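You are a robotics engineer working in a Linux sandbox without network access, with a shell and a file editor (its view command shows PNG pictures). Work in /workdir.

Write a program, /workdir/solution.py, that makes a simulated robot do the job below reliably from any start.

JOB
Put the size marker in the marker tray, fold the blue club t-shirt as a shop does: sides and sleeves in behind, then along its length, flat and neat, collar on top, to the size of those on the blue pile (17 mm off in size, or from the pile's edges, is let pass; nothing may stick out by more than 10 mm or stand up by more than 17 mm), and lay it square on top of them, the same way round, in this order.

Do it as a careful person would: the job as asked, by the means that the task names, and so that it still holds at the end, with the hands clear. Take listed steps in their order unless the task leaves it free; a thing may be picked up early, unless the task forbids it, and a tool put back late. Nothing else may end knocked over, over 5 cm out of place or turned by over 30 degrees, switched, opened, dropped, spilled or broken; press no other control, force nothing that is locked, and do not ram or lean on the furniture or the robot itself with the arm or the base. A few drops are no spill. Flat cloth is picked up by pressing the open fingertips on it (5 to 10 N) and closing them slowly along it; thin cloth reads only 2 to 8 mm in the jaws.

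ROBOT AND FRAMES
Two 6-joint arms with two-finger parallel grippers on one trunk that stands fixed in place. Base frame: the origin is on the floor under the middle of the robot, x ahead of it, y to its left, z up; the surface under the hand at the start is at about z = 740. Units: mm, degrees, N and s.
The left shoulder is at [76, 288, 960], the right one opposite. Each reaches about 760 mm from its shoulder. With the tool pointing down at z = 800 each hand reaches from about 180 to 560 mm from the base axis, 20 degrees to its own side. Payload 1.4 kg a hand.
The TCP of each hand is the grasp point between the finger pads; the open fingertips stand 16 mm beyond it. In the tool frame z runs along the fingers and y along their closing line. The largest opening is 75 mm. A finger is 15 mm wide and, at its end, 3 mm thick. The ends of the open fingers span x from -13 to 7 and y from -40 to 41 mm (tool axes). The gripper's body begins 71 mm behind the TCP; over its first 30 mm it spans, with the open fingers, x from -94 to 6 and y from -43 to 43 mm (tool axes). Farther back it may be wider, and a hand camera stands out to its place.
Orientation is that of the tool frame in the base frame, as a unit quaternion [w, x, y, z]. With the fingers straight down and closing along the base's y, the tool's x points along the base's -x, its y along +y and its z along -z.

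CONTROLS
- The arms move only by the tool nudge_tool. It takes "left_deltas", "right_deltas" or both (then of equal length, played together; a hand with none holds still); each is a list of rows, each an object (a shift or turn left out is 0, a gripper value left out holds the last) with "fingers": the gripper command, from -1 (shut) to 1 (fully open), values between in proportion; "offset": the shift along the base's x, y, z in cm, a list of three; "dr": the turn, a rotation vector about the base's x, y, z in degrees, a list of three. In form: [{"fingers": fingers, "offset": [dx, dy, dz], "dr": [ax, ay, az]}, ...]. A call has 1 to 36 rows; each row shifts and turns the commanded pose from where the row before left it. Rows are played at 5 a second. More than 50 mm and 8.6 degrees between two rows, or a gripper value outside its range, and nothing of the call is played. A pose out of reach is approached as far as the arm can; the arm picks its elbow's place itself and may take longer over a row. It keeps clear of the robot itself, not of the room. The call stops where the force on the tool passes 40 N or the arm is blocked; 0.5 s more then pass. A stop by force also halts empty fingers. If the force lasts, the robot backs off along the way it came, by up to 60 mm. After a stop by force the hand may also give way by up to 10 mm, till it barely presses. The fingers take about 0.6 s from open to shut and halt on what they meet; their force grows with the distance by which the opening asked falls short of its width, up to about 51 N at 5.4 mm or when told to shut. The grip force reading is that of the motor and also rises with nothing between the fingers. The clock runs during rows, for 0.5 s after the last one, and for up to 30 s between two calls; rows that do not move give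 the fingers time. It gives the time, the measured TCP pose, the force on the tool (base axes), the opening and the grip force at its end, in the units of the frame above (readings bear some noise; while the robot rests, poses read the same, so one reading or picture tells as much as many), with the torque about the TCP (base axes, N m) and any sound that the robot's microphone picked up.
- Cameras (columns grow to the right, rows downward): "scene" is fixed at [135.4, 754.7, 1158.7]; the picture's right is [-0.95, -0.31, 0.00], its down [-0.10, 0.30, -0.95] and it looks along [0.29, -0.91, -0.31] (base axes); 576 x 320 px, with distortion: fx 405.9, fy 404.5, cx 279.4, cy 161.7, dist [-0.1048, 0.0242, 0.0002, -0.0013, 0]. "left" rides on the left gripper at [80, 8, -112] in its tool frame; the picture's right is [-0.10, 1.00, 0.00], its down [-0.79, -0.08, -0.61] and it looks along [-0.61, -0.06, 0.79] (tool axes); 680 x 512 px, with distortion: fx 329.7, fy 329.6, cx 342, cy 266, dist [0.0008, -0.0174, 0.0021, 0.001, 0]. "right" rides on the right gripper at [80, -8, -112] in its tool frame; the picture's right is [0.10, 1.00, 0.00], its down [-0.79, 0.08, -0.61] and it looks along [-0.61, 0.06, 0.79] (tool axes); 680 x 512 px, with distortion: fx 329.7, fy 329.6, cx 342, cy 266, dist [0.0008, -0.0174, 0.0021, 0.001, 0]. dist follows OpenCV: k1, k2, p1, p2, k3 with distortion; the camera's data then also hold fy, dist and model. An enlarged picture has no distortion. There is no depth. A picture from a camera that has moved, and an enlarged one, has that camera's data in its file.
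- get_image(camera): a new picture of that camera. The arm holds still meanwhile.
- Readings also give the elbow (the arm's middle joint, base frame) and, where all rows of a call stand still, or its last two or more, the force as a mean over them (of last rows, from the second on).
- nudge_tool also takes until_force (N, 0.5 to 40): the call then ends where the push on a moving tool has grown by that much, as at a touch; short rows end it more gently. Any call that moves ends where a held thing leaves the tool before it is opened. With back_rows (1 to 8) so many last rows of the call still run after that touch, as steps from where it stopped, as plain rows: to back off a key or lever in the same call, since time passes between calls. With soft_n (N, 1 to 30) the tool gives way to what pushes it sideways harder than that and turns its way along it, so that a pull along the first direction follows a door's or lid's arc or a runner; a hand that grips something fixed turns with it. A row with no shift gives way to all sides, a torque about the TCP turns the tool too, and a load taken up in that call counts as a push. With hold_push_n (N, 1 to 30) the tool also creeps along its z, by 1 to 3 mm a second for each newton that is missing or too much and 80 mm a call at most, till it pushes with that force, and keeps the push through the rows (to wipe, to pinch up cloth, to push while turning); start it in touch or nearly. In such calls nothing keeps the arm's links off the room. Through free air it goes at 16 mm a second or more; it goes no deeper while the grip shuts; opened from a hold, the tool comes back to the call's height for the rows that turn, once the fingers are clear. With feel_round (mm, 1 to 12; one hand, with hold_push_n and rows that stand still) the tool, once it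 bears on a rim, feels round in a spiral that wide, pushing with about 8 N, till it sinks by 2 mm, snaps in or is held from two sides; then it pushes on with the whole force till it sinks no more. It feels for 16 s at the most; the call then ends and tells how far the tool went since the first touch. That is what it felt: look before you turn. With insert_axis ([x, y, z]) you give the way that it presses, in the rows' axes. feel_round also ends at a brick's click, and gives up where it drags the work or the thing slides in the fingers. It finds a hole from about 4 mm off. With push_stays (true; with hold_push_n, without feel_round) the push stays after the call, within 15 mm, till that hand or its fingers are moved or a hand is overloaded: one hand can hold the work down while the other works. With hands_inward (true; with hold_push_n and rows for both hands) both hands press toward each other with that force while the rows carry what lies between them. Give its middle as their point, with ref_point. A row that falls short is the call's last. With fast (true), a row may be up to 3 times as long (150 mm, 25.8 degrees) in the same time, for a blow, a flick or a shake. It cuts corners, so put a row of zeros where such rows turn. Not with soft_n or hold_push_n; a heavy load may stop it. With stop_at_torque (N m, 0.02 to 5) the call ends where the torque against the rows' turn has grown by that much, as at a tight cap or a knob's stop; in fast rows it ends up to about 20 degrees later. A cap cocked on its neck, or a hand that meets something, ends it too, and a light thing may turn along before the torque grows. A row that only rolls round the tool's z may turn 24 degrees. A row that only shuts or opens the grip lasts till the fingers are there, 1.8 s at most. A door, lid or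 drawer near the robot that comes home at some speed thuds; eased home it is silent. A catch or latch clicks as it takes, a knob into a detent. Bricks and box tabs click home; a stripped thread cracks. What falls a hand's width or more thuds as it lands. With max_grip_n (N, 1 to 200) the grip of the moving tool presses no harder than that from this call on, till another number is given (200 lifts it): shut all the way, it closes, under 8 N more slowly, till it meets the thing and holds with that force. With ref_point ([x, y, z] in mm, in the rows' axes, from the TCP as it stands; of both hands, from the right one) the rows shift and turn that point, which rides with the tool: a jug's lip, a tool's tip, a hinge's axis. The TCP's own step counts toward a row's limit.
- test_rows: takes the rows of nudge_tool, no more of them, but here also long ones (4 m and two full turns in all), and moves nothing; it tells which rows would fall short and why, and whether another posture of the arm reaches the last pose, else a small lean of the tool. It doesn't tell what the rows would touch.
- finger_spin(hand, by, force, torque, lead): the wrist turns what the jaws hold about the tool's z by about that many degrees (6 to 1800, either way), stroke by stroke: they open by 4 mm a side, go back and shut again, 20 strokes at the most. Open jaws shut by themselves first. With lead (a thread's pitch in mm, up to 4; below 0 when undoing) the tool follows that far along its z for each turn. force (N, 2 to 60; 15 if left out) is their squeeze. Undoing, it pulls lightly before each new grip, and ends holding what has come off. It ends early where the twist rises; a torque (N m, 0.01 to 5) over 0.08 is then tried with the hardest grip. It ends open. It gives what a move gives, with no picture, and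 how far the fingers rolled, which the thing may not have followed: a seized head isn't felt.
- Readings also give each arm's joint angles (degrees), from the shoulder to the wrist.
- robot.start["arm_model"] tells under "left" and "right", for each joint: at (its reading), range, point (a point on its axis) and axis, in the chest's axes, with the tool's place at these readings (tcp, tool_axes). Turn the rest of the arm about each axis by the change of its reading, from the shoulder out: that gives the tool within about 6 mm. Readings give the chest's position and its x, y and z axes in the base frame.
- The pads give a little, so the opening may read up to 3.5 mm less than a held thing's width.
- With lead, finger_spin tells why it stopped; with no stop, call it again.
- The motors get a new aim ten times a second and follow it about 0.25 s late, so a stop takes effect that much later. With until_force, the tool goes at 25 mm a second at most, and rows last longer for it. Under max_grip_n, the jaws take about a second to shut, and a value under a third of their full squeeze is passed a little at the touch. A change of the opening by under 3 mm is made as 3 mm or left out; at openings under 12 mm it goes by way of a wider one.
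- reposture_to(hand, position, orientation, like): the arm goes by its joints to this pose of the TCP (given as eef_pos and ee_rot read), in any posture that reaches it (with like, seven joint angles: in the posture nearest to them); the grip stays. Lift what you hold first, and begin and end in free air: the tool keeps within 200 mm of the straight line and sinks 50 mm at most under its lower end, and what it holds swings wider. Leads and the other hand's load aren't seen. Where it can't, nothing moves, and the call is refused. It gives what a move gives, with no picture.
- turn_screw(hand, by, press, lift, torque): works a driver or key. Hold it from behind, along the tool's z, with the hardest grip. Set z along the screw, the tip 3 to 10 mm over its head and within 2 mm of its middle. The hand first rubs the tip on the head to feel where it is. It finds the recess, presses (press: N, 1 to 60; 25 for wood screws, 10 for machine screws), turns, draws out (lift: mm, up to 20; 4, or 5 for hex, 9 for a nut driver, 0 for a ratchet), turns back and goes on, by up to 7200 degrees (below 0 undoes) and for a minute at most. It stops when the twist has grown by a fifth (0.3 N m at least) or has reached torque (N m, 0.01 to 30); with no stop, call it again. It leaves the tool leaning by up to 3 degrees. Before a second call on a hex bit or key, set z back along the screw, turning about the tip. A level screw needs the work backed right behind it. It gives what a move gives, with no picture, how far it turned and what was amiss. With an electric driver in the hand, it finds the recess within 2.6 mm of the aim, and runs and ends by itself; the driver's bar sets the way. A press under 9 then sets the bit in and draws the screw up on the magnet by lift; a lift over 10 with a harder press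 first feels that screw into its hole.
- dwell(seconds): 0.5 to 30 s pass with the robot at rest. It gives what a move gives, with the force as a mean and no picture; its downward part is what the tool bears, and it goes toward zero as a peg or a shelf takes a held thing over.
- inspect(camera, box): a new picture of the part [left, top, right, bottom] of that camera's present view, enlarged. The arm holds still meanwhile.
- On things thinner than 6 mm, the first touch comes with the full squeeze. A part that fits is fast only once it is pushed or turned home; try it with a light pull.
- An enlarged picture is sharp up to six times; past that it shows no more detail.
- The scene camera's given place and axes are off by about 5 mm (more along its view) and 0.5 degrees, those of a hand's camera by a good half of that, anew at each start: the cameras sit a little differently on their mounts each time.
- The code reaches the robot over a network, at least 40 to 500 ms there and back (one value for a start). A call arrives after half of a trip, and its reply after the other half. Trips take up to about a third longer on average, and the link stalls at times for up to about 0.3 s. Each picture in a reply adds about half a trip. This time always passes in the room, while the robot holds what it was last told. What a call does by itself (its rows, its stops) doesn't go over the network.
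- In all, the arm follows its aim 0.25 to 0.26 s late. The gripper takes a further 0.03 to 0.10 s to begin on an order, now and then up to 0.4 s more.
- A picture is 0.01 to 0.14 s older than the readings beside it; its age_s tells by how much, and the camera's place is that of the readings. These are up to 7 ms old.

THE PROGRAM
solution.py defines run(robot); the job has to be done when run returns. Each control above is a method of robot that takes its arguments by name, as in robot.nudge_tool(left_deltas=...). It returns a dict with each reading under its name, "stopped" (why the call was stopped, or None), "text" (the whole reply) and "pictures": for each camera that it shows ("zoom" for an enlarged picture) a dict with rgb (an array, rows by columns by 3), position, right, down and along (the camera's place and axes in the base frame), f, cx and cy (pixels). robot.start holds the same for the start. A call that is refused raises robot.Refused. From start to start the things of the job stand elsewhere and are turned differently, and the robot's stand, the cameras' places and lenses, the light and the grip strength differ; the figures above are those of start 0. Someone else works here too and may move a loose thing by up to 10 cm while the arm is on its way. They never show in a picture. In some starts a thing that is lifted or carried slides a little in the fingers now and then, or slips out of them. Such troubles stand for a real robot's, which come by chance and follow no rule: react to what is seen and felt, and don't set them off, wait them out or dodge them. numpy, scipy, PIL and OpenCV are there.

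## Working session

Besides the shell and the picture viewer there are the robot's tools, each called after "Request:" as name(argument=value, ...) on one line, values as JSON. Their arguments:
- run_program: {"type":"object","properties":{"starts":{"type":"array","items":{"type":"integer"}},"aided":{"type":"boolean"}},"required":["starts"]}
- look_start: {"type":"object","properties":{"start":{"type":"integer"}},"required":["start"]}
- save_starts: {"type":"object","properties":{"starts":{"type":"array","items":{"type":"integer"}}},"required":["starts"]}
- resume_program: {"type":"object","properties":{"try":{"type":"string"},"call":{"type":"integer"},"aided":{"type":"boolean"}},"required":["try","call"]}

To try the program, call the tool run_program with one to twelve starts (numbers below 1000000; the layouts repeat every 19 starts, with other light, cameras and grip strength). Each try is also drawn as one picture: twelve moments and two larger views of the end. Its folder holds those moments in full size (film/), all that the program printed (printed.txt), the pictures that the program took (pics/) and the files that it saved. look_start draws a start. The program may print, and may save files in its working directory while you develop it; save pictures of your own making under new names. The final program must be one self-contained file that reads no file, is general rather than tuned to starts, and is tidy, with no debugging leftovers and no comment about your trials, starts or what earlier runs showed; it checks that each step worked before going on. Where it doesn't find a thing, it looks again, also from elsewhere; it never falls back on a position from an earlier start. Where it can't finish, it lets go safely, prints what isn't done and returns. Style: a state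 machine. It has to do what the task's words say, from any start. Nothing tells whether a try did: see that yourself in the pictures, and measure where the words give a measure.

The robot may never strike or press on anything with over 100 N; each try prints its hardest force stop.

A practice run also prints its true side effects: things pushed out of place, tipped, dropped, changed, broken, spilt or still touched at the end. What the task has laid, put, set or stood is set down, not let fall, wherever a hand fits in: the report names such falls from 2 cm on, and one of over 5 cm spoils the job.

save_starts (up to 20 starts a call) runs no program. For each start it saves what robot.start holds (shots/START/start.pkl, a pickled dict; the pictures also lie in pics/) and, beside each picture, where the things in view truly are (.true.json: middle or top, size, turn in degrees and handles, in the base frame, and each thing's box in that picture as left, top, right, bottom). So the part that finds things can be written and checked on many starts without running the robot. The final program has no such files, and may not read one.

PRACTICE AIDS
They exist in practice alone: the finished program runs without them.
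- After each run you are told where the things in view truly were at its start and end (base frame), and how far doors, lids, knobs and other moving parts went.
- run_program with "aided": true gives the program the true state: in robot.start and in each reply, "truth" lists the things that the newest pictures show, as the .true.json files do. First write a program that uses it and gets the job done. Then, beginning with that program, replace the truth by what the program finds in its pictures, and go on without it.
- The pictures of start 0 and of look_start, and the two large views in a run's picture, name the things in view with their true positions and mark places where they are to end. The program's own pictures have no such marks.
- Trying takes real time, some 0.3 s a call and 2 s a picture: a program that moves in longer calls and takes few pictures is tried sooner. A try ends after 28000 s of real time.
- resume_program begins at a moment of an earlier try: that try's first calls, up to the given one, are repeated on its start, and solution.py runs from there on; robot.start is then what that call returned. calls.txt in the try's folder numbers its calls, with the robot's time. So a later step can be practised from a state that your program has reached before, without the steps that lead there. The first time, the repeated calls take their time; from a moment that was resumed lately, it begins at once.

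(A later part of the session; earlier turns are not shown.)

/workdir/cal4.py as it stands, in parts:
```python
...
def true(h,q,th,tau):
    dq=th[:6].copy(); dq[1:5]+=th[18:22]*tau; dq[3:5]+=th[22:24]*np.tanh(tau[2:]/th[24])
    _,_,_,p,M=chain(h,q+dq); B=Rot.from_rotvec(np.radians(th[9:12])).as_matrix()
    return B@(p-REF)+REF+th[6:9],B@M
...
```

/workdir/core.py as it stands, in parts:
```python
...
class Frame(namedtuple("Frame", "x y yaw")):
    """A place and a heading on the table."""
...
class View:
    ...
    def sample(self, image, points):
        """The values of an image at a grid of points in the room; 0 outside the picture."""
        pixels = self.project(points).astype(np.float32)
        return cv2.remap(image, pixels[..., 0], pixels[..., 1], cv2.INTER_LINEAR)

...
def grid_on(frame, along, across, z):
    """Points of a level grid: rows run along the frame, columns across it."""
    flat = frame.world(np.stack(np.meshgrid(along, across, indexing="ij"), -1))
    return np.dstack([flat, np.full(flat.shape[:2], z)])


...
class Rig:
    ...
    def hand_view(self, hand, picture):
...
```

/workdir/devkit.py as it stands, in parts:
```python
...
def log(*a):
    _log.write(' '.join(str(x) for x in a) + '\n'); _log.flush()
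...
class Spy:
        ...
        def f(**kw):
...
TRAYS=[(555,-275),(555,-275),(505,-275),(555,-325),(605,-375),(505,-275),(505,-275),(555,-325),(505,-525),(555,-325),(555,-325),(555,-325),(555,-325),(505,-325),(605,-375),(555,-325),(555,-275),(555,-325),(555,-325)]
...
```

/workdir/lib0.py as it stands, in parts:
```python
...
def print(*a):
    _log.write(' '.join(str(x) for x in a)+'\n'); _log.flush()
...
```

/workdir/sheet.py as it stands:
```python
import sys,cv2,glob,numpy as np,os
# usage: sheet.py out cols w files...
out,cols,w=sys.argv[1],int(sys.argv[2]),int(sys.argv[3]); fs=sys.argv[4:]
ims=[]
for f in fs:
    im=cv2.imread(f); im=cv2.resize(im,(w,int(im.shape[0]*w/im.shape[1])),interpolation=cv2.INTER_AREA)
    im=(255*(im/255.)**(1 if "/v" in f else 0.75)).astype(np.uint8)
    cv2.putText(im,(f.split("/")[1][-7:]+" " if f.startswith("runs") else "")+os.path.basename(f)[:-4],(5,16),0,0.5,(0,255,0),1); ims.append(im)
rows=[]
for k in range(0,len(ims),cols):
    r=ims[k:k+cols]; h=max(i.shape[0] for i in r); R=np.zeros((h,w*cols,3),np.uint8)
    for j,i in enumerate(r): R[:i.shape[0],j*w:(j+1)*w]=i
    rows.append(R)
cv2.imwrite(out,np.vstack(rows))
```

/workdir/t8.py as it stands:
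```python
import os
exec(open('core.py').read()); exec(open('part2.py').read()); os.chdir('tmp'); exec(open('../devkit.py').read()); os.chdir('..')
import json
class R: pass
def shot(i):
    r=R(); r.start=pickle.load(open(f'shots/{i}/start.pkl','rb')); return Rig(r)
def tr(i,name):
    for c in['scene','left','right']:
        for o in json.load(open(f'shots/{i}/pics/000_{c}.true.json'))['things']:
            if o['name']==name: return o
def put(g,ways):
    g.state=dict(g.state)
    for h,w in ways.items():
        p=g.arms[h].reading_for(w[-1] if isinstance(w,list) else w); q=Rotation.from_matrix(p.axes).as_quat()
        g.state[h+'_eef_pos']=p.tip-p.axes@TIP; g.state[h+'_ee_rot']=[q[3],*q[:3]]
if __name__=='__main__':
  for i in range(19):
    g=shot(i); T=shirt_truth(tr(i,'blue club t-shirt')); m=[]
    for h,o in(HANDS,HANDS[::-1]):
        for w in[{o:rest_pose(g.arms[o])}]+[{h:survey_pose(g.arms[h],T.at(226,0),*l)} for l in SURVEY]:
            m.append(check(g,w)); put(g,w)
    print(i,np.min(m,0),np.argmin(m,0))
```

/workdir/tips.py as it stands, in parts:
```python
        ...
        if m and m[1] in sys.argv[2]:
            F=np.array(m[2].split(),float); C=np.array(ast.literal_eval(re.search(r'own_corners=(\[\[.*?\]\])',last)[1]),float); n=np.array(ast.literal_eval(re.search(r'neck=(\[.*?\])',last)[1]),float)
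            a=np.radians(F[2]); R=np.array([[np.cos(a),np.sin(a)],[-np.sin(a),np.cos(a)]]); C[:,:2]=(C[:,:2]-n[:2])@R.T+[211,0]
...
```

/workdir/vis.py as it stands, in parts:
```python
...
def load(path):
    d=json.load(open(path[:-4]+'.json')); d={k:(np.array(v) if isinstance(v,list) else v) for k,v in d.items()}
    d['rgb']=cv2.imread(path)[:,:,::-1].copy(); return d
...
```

View /workdir/tmp/a.png

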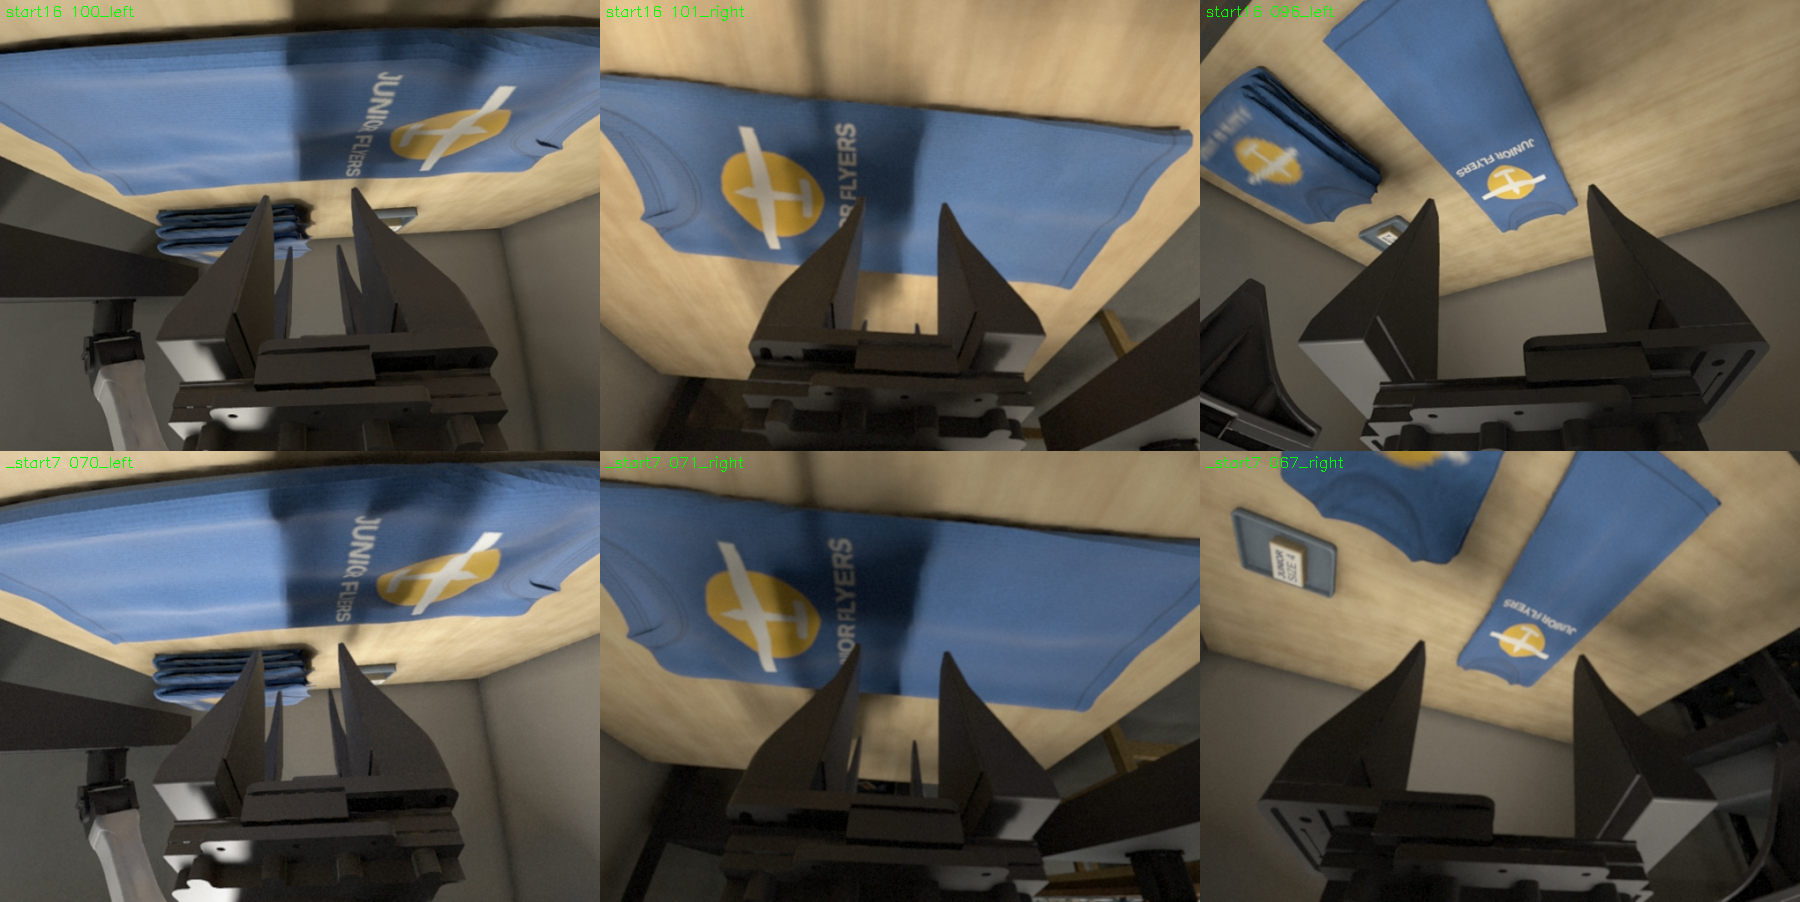

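```bash
cd /workdir && python3 sheet.py tmp/a.png 4 450 runs/029_start9/v[1-4].png runs/026_start2/v[1-4].png; grep -E "truth|found|hover (l|r)|pinch|stopped" runs/029_start9/log.txt | sed -n 1,48p | sed 's/own_corners=//; s/lies_open=[0-9.]*//' | cut -c1-175
```

```text
   truth centre=[500, 104, 742] top_z=748 [[292, 299, 742], [249, -31, 742], [581, -161, 743], [647, 339, 743]]  neck=[701, 78, 742]
   truth centre=[502, 104, 742] top_z=748 [[295, 300, 742], [250, -29, 743], [581, -161, 742], [649, 338, 742]]  neck=[702, 76, 742]
   truth centre=[457, 129, 742] top_z=747 [[261, -77, 742], [591, -118, 743], [722, 197, 742], [226, 281, 742]]  neck=[488, 326, 742]
   truth centre=[456, 134, 742] top_z=747 [[286, -95, 742], [619, -100, 743], [710, 240, 742], [207, 255, 742]]  neck=[460, 335, 742]
   truth centre=[456, 134, 742] top_z=747 [[287, -95, 742], [620, -99, 743], [710, 240, 742], [207, 254, 742]]  neck=[460, 335, 742]
found v1 [451.9 124.5  88.5] [] off [ 1.9 -2.2  3.5]
    hover left [-0.7 -0.4  0. ] 240 235
    hover right [4.1 2.5 0. ] 399 198
24 [pinch {'left': 36, 'right': 36} push7 n4 wait7] t=48.1 rt=51  | l [369.1 314.4 738.9] F[-2 -1  6] w3.2 g46.6 | r [362.7 -83.1 741.1] F[-1  2  8] w3.5 g32.1
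   truth centre=[450, 135, 743] top_z=760 [[311, -95, 752], [604, -100, 743], [696, 245, 742], [224, 260, 742]]  neck=[444, 336, 742]
   truth centre=[566, 137, 830] top_z=941 [[540, -94, 870], [601, -95, 742], [698, 243, 741], [546, 258, 782]]  neck=[562, 338, 858]
   truth centre=[408, 133, 745] top_z=767 [[339, -98, 742], [543, -97, 742], [627, 250, 742], [428, 234, 748]]  neck=[374, 335, 742]
   truth centre=[409, 133, 745] top_z=766 [[339, -97, 742], [544, -97, 742], [627, 250, 742], [428, 233, 748]]  neck=[374, 333, 742]
   truth centre=[408, 133, 744] top_z=763 [[339, -97, 742], [544, -97, 742], [627, 250, 742], [428, 233, 748]]  neck=[374, 333, 742]
found v2 [367.  126.3  90. ] [89.6 83.1] off [-9.  -0.1  1.4]
    hover left [ 5.8 -2.3  0. ] 225 194
    hover right [7.5 1.6 0. ] 339 242
37 [pinch {'left': 36, 'right': 36} push7 n4 wait7] t=71.8 rt=29  | l [454.  312.8 738.9] F[ 0 -2 10] w2.9 g41.9 | r [458.  -86.7 740.5] F[-2 -1 10] w2.0 g36.6
   truth centre=[411, 133, 745] top_z=760 [[343, -97, 741], [529, -98, 743], [612, 255, 742], [435, 236, 747]]  neck=[390, 333, 742]
   truth centre=[311, 140, 805] top_z=920 [[345, -89, 742], [297, -82, 832], [323, 254, 758], [438, 241, 746]]  neck=[300, 335, 832]
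   truth centre=[368, 138, 750] top_z=772 [[349, -90, 742], [388, -82, 746], [333, 246, 746], [439, 241, 741]]  neck=[372, 332, 742]
   truth centre=[367, 139, 749] top_z=770 [[349, -90, 742], [387, -80, 742], [332, 246, 745], [439, 241, 742]]  neck=[371, 332, 742]
found v3 [379.7 126.9  90.7] [ 89.5  97.  -93.9  83.5] off [2.7 0.6 0.7]
   truth centre=[368, 139, 749] top_z=771 [[349, -90, 742], [387, -80, 742], [334, 246, 745], [440, 241, 742]]  neck=[372, 332, 742]
   truth centre=[473, 85, 748] top_z=770 [[247, 50, 742], [263, 18, 743], [571, 140, 745], [586, 36, 742]]  neck=[662, 121, 742]
   truth centre=[489, 45, 748] top_z=770 [[260, 61, 742], [269, 25, 743], [598, 78, 745], [590, -26, 741]]  neck=[682, 40, 742]
   truth centre=[490, 45, 748] top_z=770 [[261, 62, 742], [270, 25, 743], [599, 78, 745], [590, -27, 742]]  neck=[683, 38, 742]
found v4 [479.6  37.2  -1.5] [ 91.4  90.1 -91.5  95.1] off [ 9.6 17.2 -7.5]
    hover left [  6.  -12.1   0. ] 98 19
    hover right [-1.9 -3.9  0. ] 294 179
   truth centre=[490, 44, 748] top_z=770 [[262, 62, 742], [271, 26, 742], [599, 78, 745], [590, -27, 741]]  neck=[683, 38, 742]
59 [pinch {'left': 40, 'right': 40} push10 n4 wait7] t=119.5 rt=84  | l [468.9  55.1 746.5] F[-1  4 11] w2.9 g52.1 | r [452.9 -10.7 742. ] F[-3 -3 11] w4.1 g13.4
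   truth centre=[490, 39, 749] top_z=771 [[276, 66, 742], [287, 23, 742], [592, 72, 745], [578, -31, 741]]  neck=[671, 26, 742]
   truth centre=[486, 50, 927] top_z=1050 [[440, 107, 808], [468, 1, 853], [495, 42, 871], [485, 89, 817]]  neck=[532, 61, 809]
   truth centre=[480, 51, 926] top_z=1049 [[427, 110, 811], [460, 2, 852], [488, 44, 870], [470, 89, 817]]  neck=[524, 63, 807]
   truth centre=[449, -221, 936] top_z=1053 [[392, -159, 826], [431, -266, 857], [451, -222, 878], [440, -182, 831]]  neck=[489, -192, 817]
   truth centre=[447, -220, 936] top_z=1053 [[388, -155, 826], [428, -266, 856], [450, -223, 877], [433, -177, 831]]  neck=[485, -192, 816]
   truth centre=[447, -220, 936] top_z=1053 [[388, -155, 826], [428, -265, 857], [451, -223, 877], [437, -178, 830]]  neck=[486, -192, 816]
   truth centre=[328, -234, 819] top_z=852 [[387, -157, 786], [381, -283, 804], [384, -236, 810], [427, -185, 803]]  neck=[458, -226, 802]
   truth centre=[330, -233, 819] top_z=852 [[387, -157, 785], [381, -283, 804], [385, -236, 809], [428, -185, 803]]  neck=[458, -226, 802]
   truth centre=[330, -233, 819] top_z=855 [[387, -157, 784], [381, -283, 804], [385, -236, 808], [428, -184, 803]]  neck=[458, -226, 801]
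```

View /workdir/tmp/a.png

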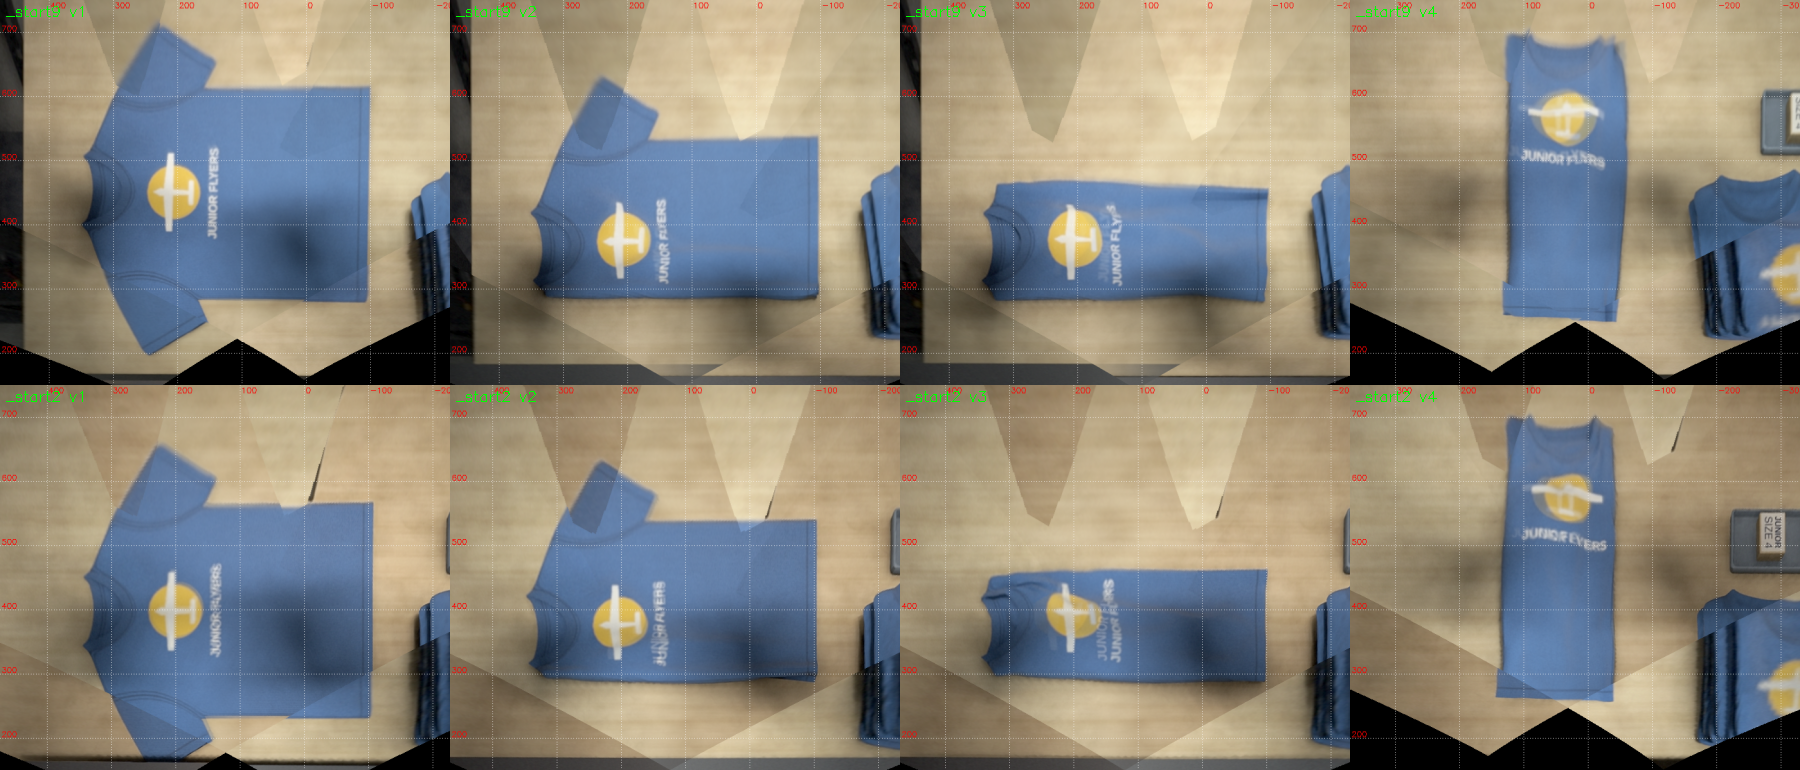

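```bash
cd /workdir && cat > strips.py <<'E'
import re,sys,glob,numpy as np
np.set_printoptions(precision=0,suppress=True,linewidth=220)
for run in sys.argv[1:]:
  for d in sorted(glob.glob(f'runs/{run}_start*'),key=lambda d:int(d.split('start')[1])):
    L=open(d+'/log.txt').read().split('\n'); out=[]; T=None; stage=0
    def truth(l):
        g=lambda k: np.array(eval(re.search(k+r'=(\[\[.*?\]\]|\[.*?\])',l).group(1)),float)
        return g('own_corners'),g('neck'),int(re.search(r'top_z=(\d+)',l).group(1))
    for i,l in enumerate(L):
        if l.startswith('   truth'): T=truth(l)
        if "[pinch {'left': 3" in l or ('[pinch' in l and stage<3):
            m=re.findall(r'\| [lr] \[\s*([-\d.]+)\s+([-\d.]+).*?w([\d.]+)',l); n=T[1]
            out.append('pin '+' '.join(f'({float(x)-n[0]:4.0f},{float(y)-n[1]+211:4.0f}) w{w}' for x,y,w in m)+(' STOP' if 'stopped' in l else ''))
        if l.startswith('found v'):
            stage+=1
            if stage in(2,3):
                c,n,top=T; f=[float(x) for x in re.findall(r'-?\d+\.\d*',l)]
                out.append(f'| hem {n[0]-c[0,0]:4.0f} {n[0]-c[1,0]:4.0f} tip {n[0]-c[2,0]:4.0f} {n[0]-c[3,0]:4.0f} top {top} fx {f[0]-n[0]:3.0f} |')
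    print(d[5:].replace('_start',' '),' '.join(out))
E
python3 strips.py 025 026 029
```

```text
025 0 pin ( -74, 190) w3.2 ( -83,-207) w3.1 | hem   41 -169 tip -254  -71 top 765 fx   8 | pin (  96, 190) w2.9 (  94,-207) w3.4 | hem   39  -19 tip   59  -69 top 763 fx  13 |
025 2 pin ( -84, 187) w3.0 ( -86,-210) w3.5 | hem   31 -175 tip -255  -50 top 765 fx  -1 | pin (  74, 192) w3.0 (  78,-211) w3.5 | hem   24  -12 tip   48  -55 top 766 fx   8 |
025 3 pin ( -68, 185) w3.2 ( -68,-215) w2.9 | hem    2 -178 tip -255  -74 top 761 fx  18 | pin (  87, 189) w2.9 (  97,-213) w3.5 | hem   17   -7 tip   63  -60 top 768 fx  12 |
025 4 pin ( -78, 191) w3.2 ( -86,-204) w2.9 | hem   13 -168 tip -254  -65 top 761 fx   8 | pin (  83, 191) w2.9 ( 101,-208) w3.2 | hem   17  -39 tip   54  -65 top 765 fx  14 |
025 7 pin ( -75, 188) w3.4 ( -86,-202) w2.8 | hem   27 -186 tip -257  -46 top 766 fx  18 | pin (  92, 194) w3.1 ( 100,-204) w3.1 | hem   28  -12 tip   53  -51 top 766 fx  25 |
025 9 pin ( -90, 190) w3.2 ( -96,-209) w2.9 | hem   15 -169 tip -254  -65 top 764 fx  -6 | pin (  65, 190) w3.2 (  79,-210) w3.2 | hem   17  -14 tip   51  -60 top 766 fx  -4 |
025 12 pin ( -82, 192) w3.2 ( -91,-203) w2.7 | hem   39 -166 tip -253  -57 top 767 fx   2 | pin (  87, 192) w3.0 (  95,-206) w2.7 | hem   37  -43 tip   50  -64 top 767 fx  12 |
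025 15 pin ( -88, 185) w3.1 ( -89,-212) w3.0 | hem    9 -173 tip -254  -53 top 764 fx  -2 | pin (  70, 186) w3.2 (  89,-210) w3.4 | hem   10  -24 tip   41  -56 top 766 fx   5 |
025 17 pin ( -94, 197) w3.1 (-103,-201) w3.5 | hem   14 -168 tip -253  -74 top 762 fx -10 | pin (  65, 198) w2.7 (  76,-202) w2.7 | hem   10  -25 tip   48  -73 top 765 fx  -7 |
025 18 pin ( -91, 192) w3.1 (-107,-206) w2.9 | hem   21 -157 tip -251  -68 top 761 fx -13 | pin (  66, 188) w3.1 (  68,-209) w3.1 | hem   23   -5 tip   62  -62 top 766 fx -14 |
025 28 pin ( -88, 191) w3.3 ( -93,-210) w3.0 | hem   10 -171 tip -254  -66 top 761 fx  -5 | pin (  66, 192) w3.3 (  85,-210) w3.3 | hem   13  -20 tip   42  -65 top 767 fx   2 |
025 34 pin ( -86, 187) w3.3 ( -93,-211) w3.0 | hem   37 -168 tip -253  -58 top 768 fx  -3 | pin (  82, 186) w3.7 (  88,-211) w3.3 | hem   45  -28 tip   60  -58 top 766 fx   4 |
026 0 pin ( -75, 190) w3.1 ( -78,-211) w3.1 | hem   38 -170 tip -254  -56 top 768 fx   9 | pin (  91, 190) w3.4 ( 101,-205) w3.4 | hem   43  -20 tip   51  -54 top 765 fx  14 |
026 2 pin ( -85, 189) w3.2 ( -90,-211) w3.0 | hem   35 -172 tip -254  -63 top 767 fx  -3 | pin (  79, 191) w3.2 (  88,-209) w2.1 | hem   29  -12 tip   35  -68 top 776 fx  21 |
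026 3 pin ( -70, 186) w2.9 ( -75,-213) w2.9 | hem   34 -173 tip -254  -67 top 760 fx  13 | pin (  98, 189) w2.9 (  96,-214) w3.2 | hem   28  -41 tip   65  -61 top 767 fx  16 |
026 4 pin ( -79, 192) w3.5 ( -83,-204) w3.2 | hem   18 -165 tip -253  -57 top 766 fx   7 | pin (  85, 191) w3.2 (  98,-205) w3.5 | hem   16  -41 tip   56  -60 top 763 fx  18 |
026 7 pin ( -75, 187) w3.1 ( -84,-204) w2.8 | hem   44 -170 tip -254  -64 top 766 fx  10 | pin (  96, 192) w2.8 (  92,-207) w2.8 | hem   37  -23 tip   61  -63 top 765 fx  13 |
026 9 pin ( -92, 190) w3.2 (-100,-208) w2.9 | hem   35 -170 tip -254  -57 top 768 fx  -6 | pin (  74, 190) w3.2 (  88,-210) w2.3 | hem   33  -16 tip   53  -58 top 772 fx  14 |
026 12 pin ( -80, 192) w3.2 ( -92,-202) w2.7 | hem   45 -161 tip -251  -54 top 768 fx  -1 | pin (  84, 190) w3.2 (  88,-206) w2.7 | hem   42  -36 tip   55  -56 top 766 fx   7 |
026 15 pin ( -87, 183) w3.4 ( -90,-212) w3.2 | hem   24 -179 tip -256  -63 top 760 fx   1 | pin (  81, 188) w3.2 (  91,-209) w3.2 | hem   29  -31 tip   47  -62 top 766 fx   6 |
026 17 pin ( -97, 198) w3.1 (-105,-202) w2.7 | hem   20 -163 tip -252  -66 top 760 fx -12 | pin (  72, 198) w3.1 (  83,-204) w3.1 | hem   28  -42 tip   62  -62 top 766 fx  -8 |
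026 18 pin ( -92, 193) w3.1 (-107,-204) w2.9 | hem   24 -156 tip -250  -54 top 766 fx -14 | pin (  71, 189) w3.1 (  72,-208) w3.1 | hem   29  -22 tip   59  -57 top 764 fx -15 |
026 28 pin ( -89, 191) w3.3 ( -96,-208) w3.0 | hem   32 -169 tip -253  -27 top 767 fx  -2 | pin (  72, 194) w3.0 (  85,-207) w3.3 | hem   30  -27 tip   42  -34 top 765 fx   8 |
026 34 pin ( -86, 186) w3.0 ( -93,-210) w3.0 | hem   34 -169 tip -254  -66 top 765 fx  -1 | pin (  87, 186) w3.0 (  88,-212) w1.9 | hem   32   -7 tip   46  -63 top 770 fx   2 |
029 3 pin ( -70, 185) w3.2 ( -72,-214) w2.9 | hem    8 -176 tip -255  -67 top 760 fx  17 | pin (  93, 187) w2.9 ( 102,-215) w3.2 | hem   18  -21 tip   61  -59 top 765 fx  10 |
029 4 pin ( -77, 191) w2.9 ( -83,-206) w2.9 | hem   12 -168 tip -254  -65 top 762 fx   8 | pin (  88, 192) w3.2 ( 104,-208) w3.2 | hem   11  -46 tip   55  -67 top 765 fx  12 |
029 7 pin ( -74, 188) w3.1 ( -84,-204) w3.1 | hem   23 -175 tip -255  -65 top 766 fx  13 | pin (  97, 192) w3.1 ( 100,-207) w3.1 | hem   21  -27 tip   59  -65 top 763 fx  21 |
029 9 pin ( -91, 190) w3.2 ( -97,-207) w3.5 | hem   35 -170 tip -253  -54 top 763 fx  -7 | pin (  80, 191) w2.9 (  84,-209) w2.0 | hem   22  -16 tip   39  -68 top 770 fx   9 |
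029 12 pin ( -84, 192) w3.0 ( -90,-206) w3.0 | hem   21 -162 tip -252  -45 top 761 fx   1 | pin (  80, 191) w3.0 (  90,-206) w3.5 | hem   23  -22 tip   57  -46 top 766 fx   2 |
029 13 pin ( -91, 192) w3.4 ( -95,-210) w3.1 | hem   47 -165 tip -253  -46 top 764 fx  -4 | pin (  75, 191) w3.1 (  77,-208) w3.4 | hem   54  -17 tip   66  -43 top 765 fx  -0 |
029 16 pin ( -69, 199) w3.2 ( -64,-200) w3.6 | hem   23 -183 tip -255  -69 top 760 fx  17 | pin (  98, 205) w3.2 ( 116,-200) w3.2 | hem   17  -37 tip   57  -69 top 763 fx  20 |
029 17 pin ( -96, 198) w3.1 (-103,-202) w3.1 | hem   13 -169 tip -254  -54 top 765 fx  -8 | pin (  72, 198) w3.1 (  87,-204) w3.1 | hem   12  -46 tip   54  -63 top 765 fx  -6 |
029 18 pin ( -92, 192) w2.9 (-105,-206) w3.3 | hem   21 -162 tip -251  -56 top 766 fx -12 | pin (  76, 190) w3.1 (  81,-206) w2.9 | hem   22  -42 tip   49  -62 top 765 fx -10 |
029 22 pin ( -74, 185) w3.0 ( -76,-214) w3.0 | hem   31 -170 tip -252  -66 top 761 fx  10 | pin (  96, 186) w3.0 (  97,-215) w3.0 | hem   30  -28 tip   64  -63 top 767 fx  12 |
029 23 pin ( -75, 190) w3.3 ( -81,-210) w3.4 | hem   10 -174 tip -255  -67 top 761 fx  11 | pin (  90, 193) w3.1 ( 103,-207) w2.2 | hem   11  -44 tip   43  -72 top 769 fx  13 |
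029 26 pin ( -73, 191) w3.6 ( -80,-205) w2.9 | hem   12 -175 tip -255  -67 top 766 fx  12 | pin (  97, 191) w3.1 ( 111,-208) w3.1 | hem   14  -45 tip   55  -65 top 763 fx  19 |
```

```bash
cd /workdir
python3 sheet.py tmp/a.png 5 360 shots/{0,2,4,5,8,9,12,14,16,18}/pics/000_right.png shots/{0,5,8,12,14}/pics/000_scene.png; grep -h -o "size marker middle [^;]*;" runs/013_start1[25]/printed.txt runs/013_start1[25]/*.txt 2>/dev/null | head; ls runs/013_start12 runs/013_start12/film
```

```text
runs/013_start12:
calls.txt
film
film.png
log.txt
p0.png
pics
printed.txt
solution.py
v1.png
v2.png
v3.png
v4.png
v5.png
v6.png

runs/013_start12/film:
00_0s.png
01_16s.png
02_36s.png
03_57s.png
04_74s.png
05_95s.png
06_127s.png
07_152s.png
08_180s.png
09_209s.png
10_240s.png
11_265s.png
```

View /workdir/tmp/a.png

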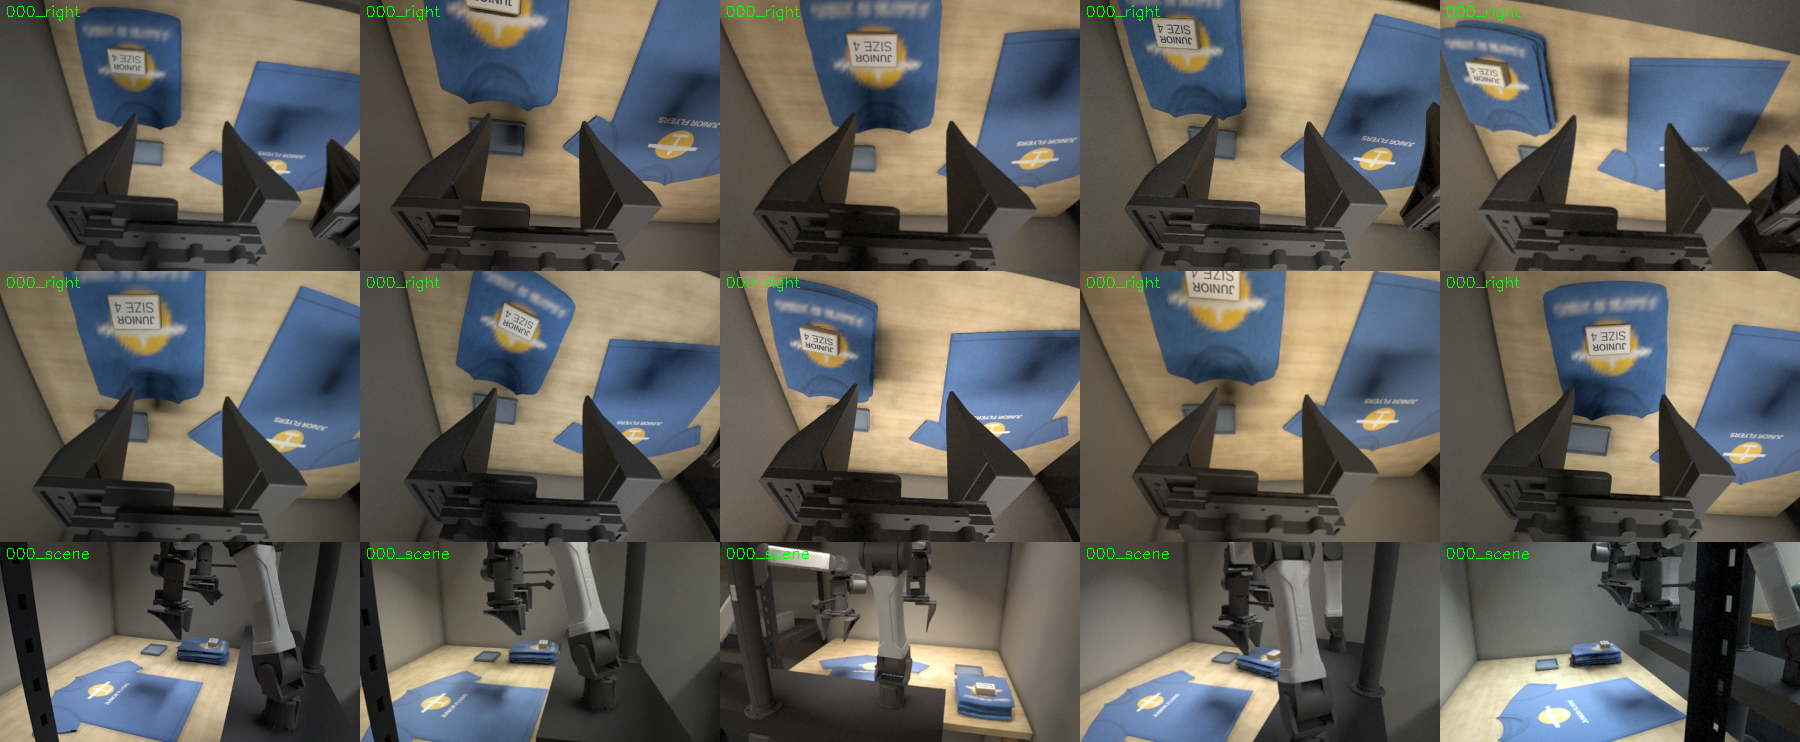

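```bash
cd /workdir && cat > t15.py <<'E'
exec(open('t8.py').read().split("if __name__")[0])
np.set_printoptions(precision=2,suppress=True,linewidth=220)
def things(i): return [o for c in ['scene','left','right'] for o in json.load(open(f'shots/{i}/pics/000_{c}.true.json'))['things']]
for i in range(19):
    g=shot(i); v=g.hand_view('right',g.state['pictures']['right']); T=json.load(open(f'shots/{i}/pics/000_right.true.json'))['things']; out=[]
    def stat(b,k=.25):
        l,t,r,bo=b; w,h=r-l,bo-t; s=np.s_[int(t+k*h):int(bo-k*h)+1,int(l+k*w):int(r-k*w)+1]; m=v.clear[s]>0
        return (np.percentile(v.blueness[s][m],[25,50,75]),int(np.median(v.red[s][m]))) if m.any() else None
    for n in ('size marker','marker tray'):
        o=[o for o in T if o['name']==n]; out.append(stat(o[0]['box']) if o else None)
    b=v.blueness[v.clear>0]; wood=np.percentile(b[(b<-.16)&(v.red[v.clear>0]>110)],[10,50,90]); cloth=np.percentile(b[b>.16],[10,50,90])
    W=grid_on(Frame(0,0,0),np.arange(300,700,10.),TRAYS[i][1]-175-np.arange(60,120,10.),740); wl=v.sample(v.blueness+5,W)*v.sample(v.clear.astype(np.float32),W); wl=wl[wl>4]-5
    print(i,*out,'wood',wood,'cloth',cloth,'wall',np.percentile(wl,[10,90]) if len(wl) else None)
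E
python3 t15.py | sed 's/array//g'; python3 sheet.py tmp/a.png 4 450 runs/013_start12/film/0[0-3]*.png runs/013_start15/film/0[0-3]*.png
```

```text
0 (([-0.02, -0.02, -0.01]), 122) (([0.12, 0.13, 0.13]), 82) wood [-0.21 -0.2  -0.19] cloth [0.32 0.38 0.45] wall [-0.07 -0.03]
1 (([-0.02, -0.01,  0.01]), 99) (([0.13, 0.13, 0.14]), 49) wood [-0.22 -0.2  -0.18] cloth [0.33 0.4  0.46] wall [-0.08 -0.03]
2 None (([0.07, 0.07, 0.08]), 22) wood [-0.28 -0.25 -0.23] cloth [0.28 0.34 0.4 ] wall [-0.15 -0.12]
3 (([0.  , 0.01, 0.02]), 176) (([0.15, 0.15, 0.15]), 76) wood [-0.19 -0.17 -0.16] cloth [0.33 0.4  0.47] wall [-0.05 -0.02]
4 (([-0.08, -0.07, -0.06]), 151) (([0.06, 0.06, 0.07]), 79) wood [-0.28 -0.26 -0.24] cloth [0.25 0.33 0.4 ] wall [-0.16 -0.14]
5 (([-0.07, -0.06, -0.04]), 122) (([0.07, 0.07, 0.08]), 61) wood [-0.27 -0.25 -0.23] cloth [0.29 0.34 0.4 ] wall [-0.15 -0.08]
6 None (([0.05, 0.06, 0.07]), 28) wood [-0.28 -0.26 -0.24] cloth [0.28 0.34 0.4 ] wall [-0.14 -0.1 ]
7 (([-0.07, -0.06, -0.05]), 165) (([0.07, 0.08, 0.08]), 62) wood [-0.27 -0.25 -0.23] cloth [0.28 0.34 0.41] wall [-0.15 -0.12]
8 (([-0.09, -0.08, -0.07]), 185) None wood [-0.28 -0.27 -0.25] cloth [0.28 0.32 0.36] wall [-0.17 -0.11]
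9 (([-0.03, -0.02, -0.01]), 125) None wood [-0.23 -0.21 -0.19] cloth [0.31 0.38 0.44] wall [-0.11 -0.09]
10 (([-0.02, -0.01,  0.  ]), 167) (([0.13, 0.13, 0.13]), 76) wood [-0.21 -0.19 -0.18] cloth [0.33 0.39 0.44] wall [-0.06 -0.04]
11 (([-0.01, -0.  ,  0.02]), 126) (([0.13, 0.14, 0.14]), 62) wood [-0.2  -0.19 -0.17] cloth [0.32 0.39 0.46] wall [-0.07 -0.04]
12 (([-0.02, -0.01,  0.  ]), 151) (([0.13, 0.13, 0.13]), 65) wood [-0.21 -0.19 -0.18] cloth [0.32 0.39 0.46] wall [-0.09 -0.05]
13 (([-0.09, -0.07, -0.06]), 207) (([0.05, 0.05, 0.05]), 50) wood [-0.29 -0.27 -0.24] cloth [0.28 0.32 0.38] wall [-0.17 -0.13]
14 (([-0.07, -0.06, -0.04]), 162) None wood [-0.26 -0.24 -0.22] cloth [0.27 0.33 0.38] wall [-0.13 -0.08]
15 (([-0.09, -0.09, -0.08]), 142) None wood [-0.29 -0.27 -0.26] cloth [0.27 0.32 0.37] wall [-0.17 -0.13]
16 None (([0.03, 0.03, 0.03]), 72) wood [-0.31 -0.29 -0.27] cloth [0.23 0.29 0.36] wall [-0.19 -0.16]
17 (([-0.09, -0.08, -0.07]), 174) (([0.05, 0.06, 0.06]), 73) wood [-0.28 -0.26 -0.24] cloth [0.26 0.32 0.39] wall [-0.13 -0.11]
18 (([-0.05, -0.04, -0.03]), 164) (([0.09, 0.09, 0.09]), 70) wood [-0.25 -0.23 -0.21] cloth [0.28 0.35 0.42] wall [-0.11 -0.09]
```

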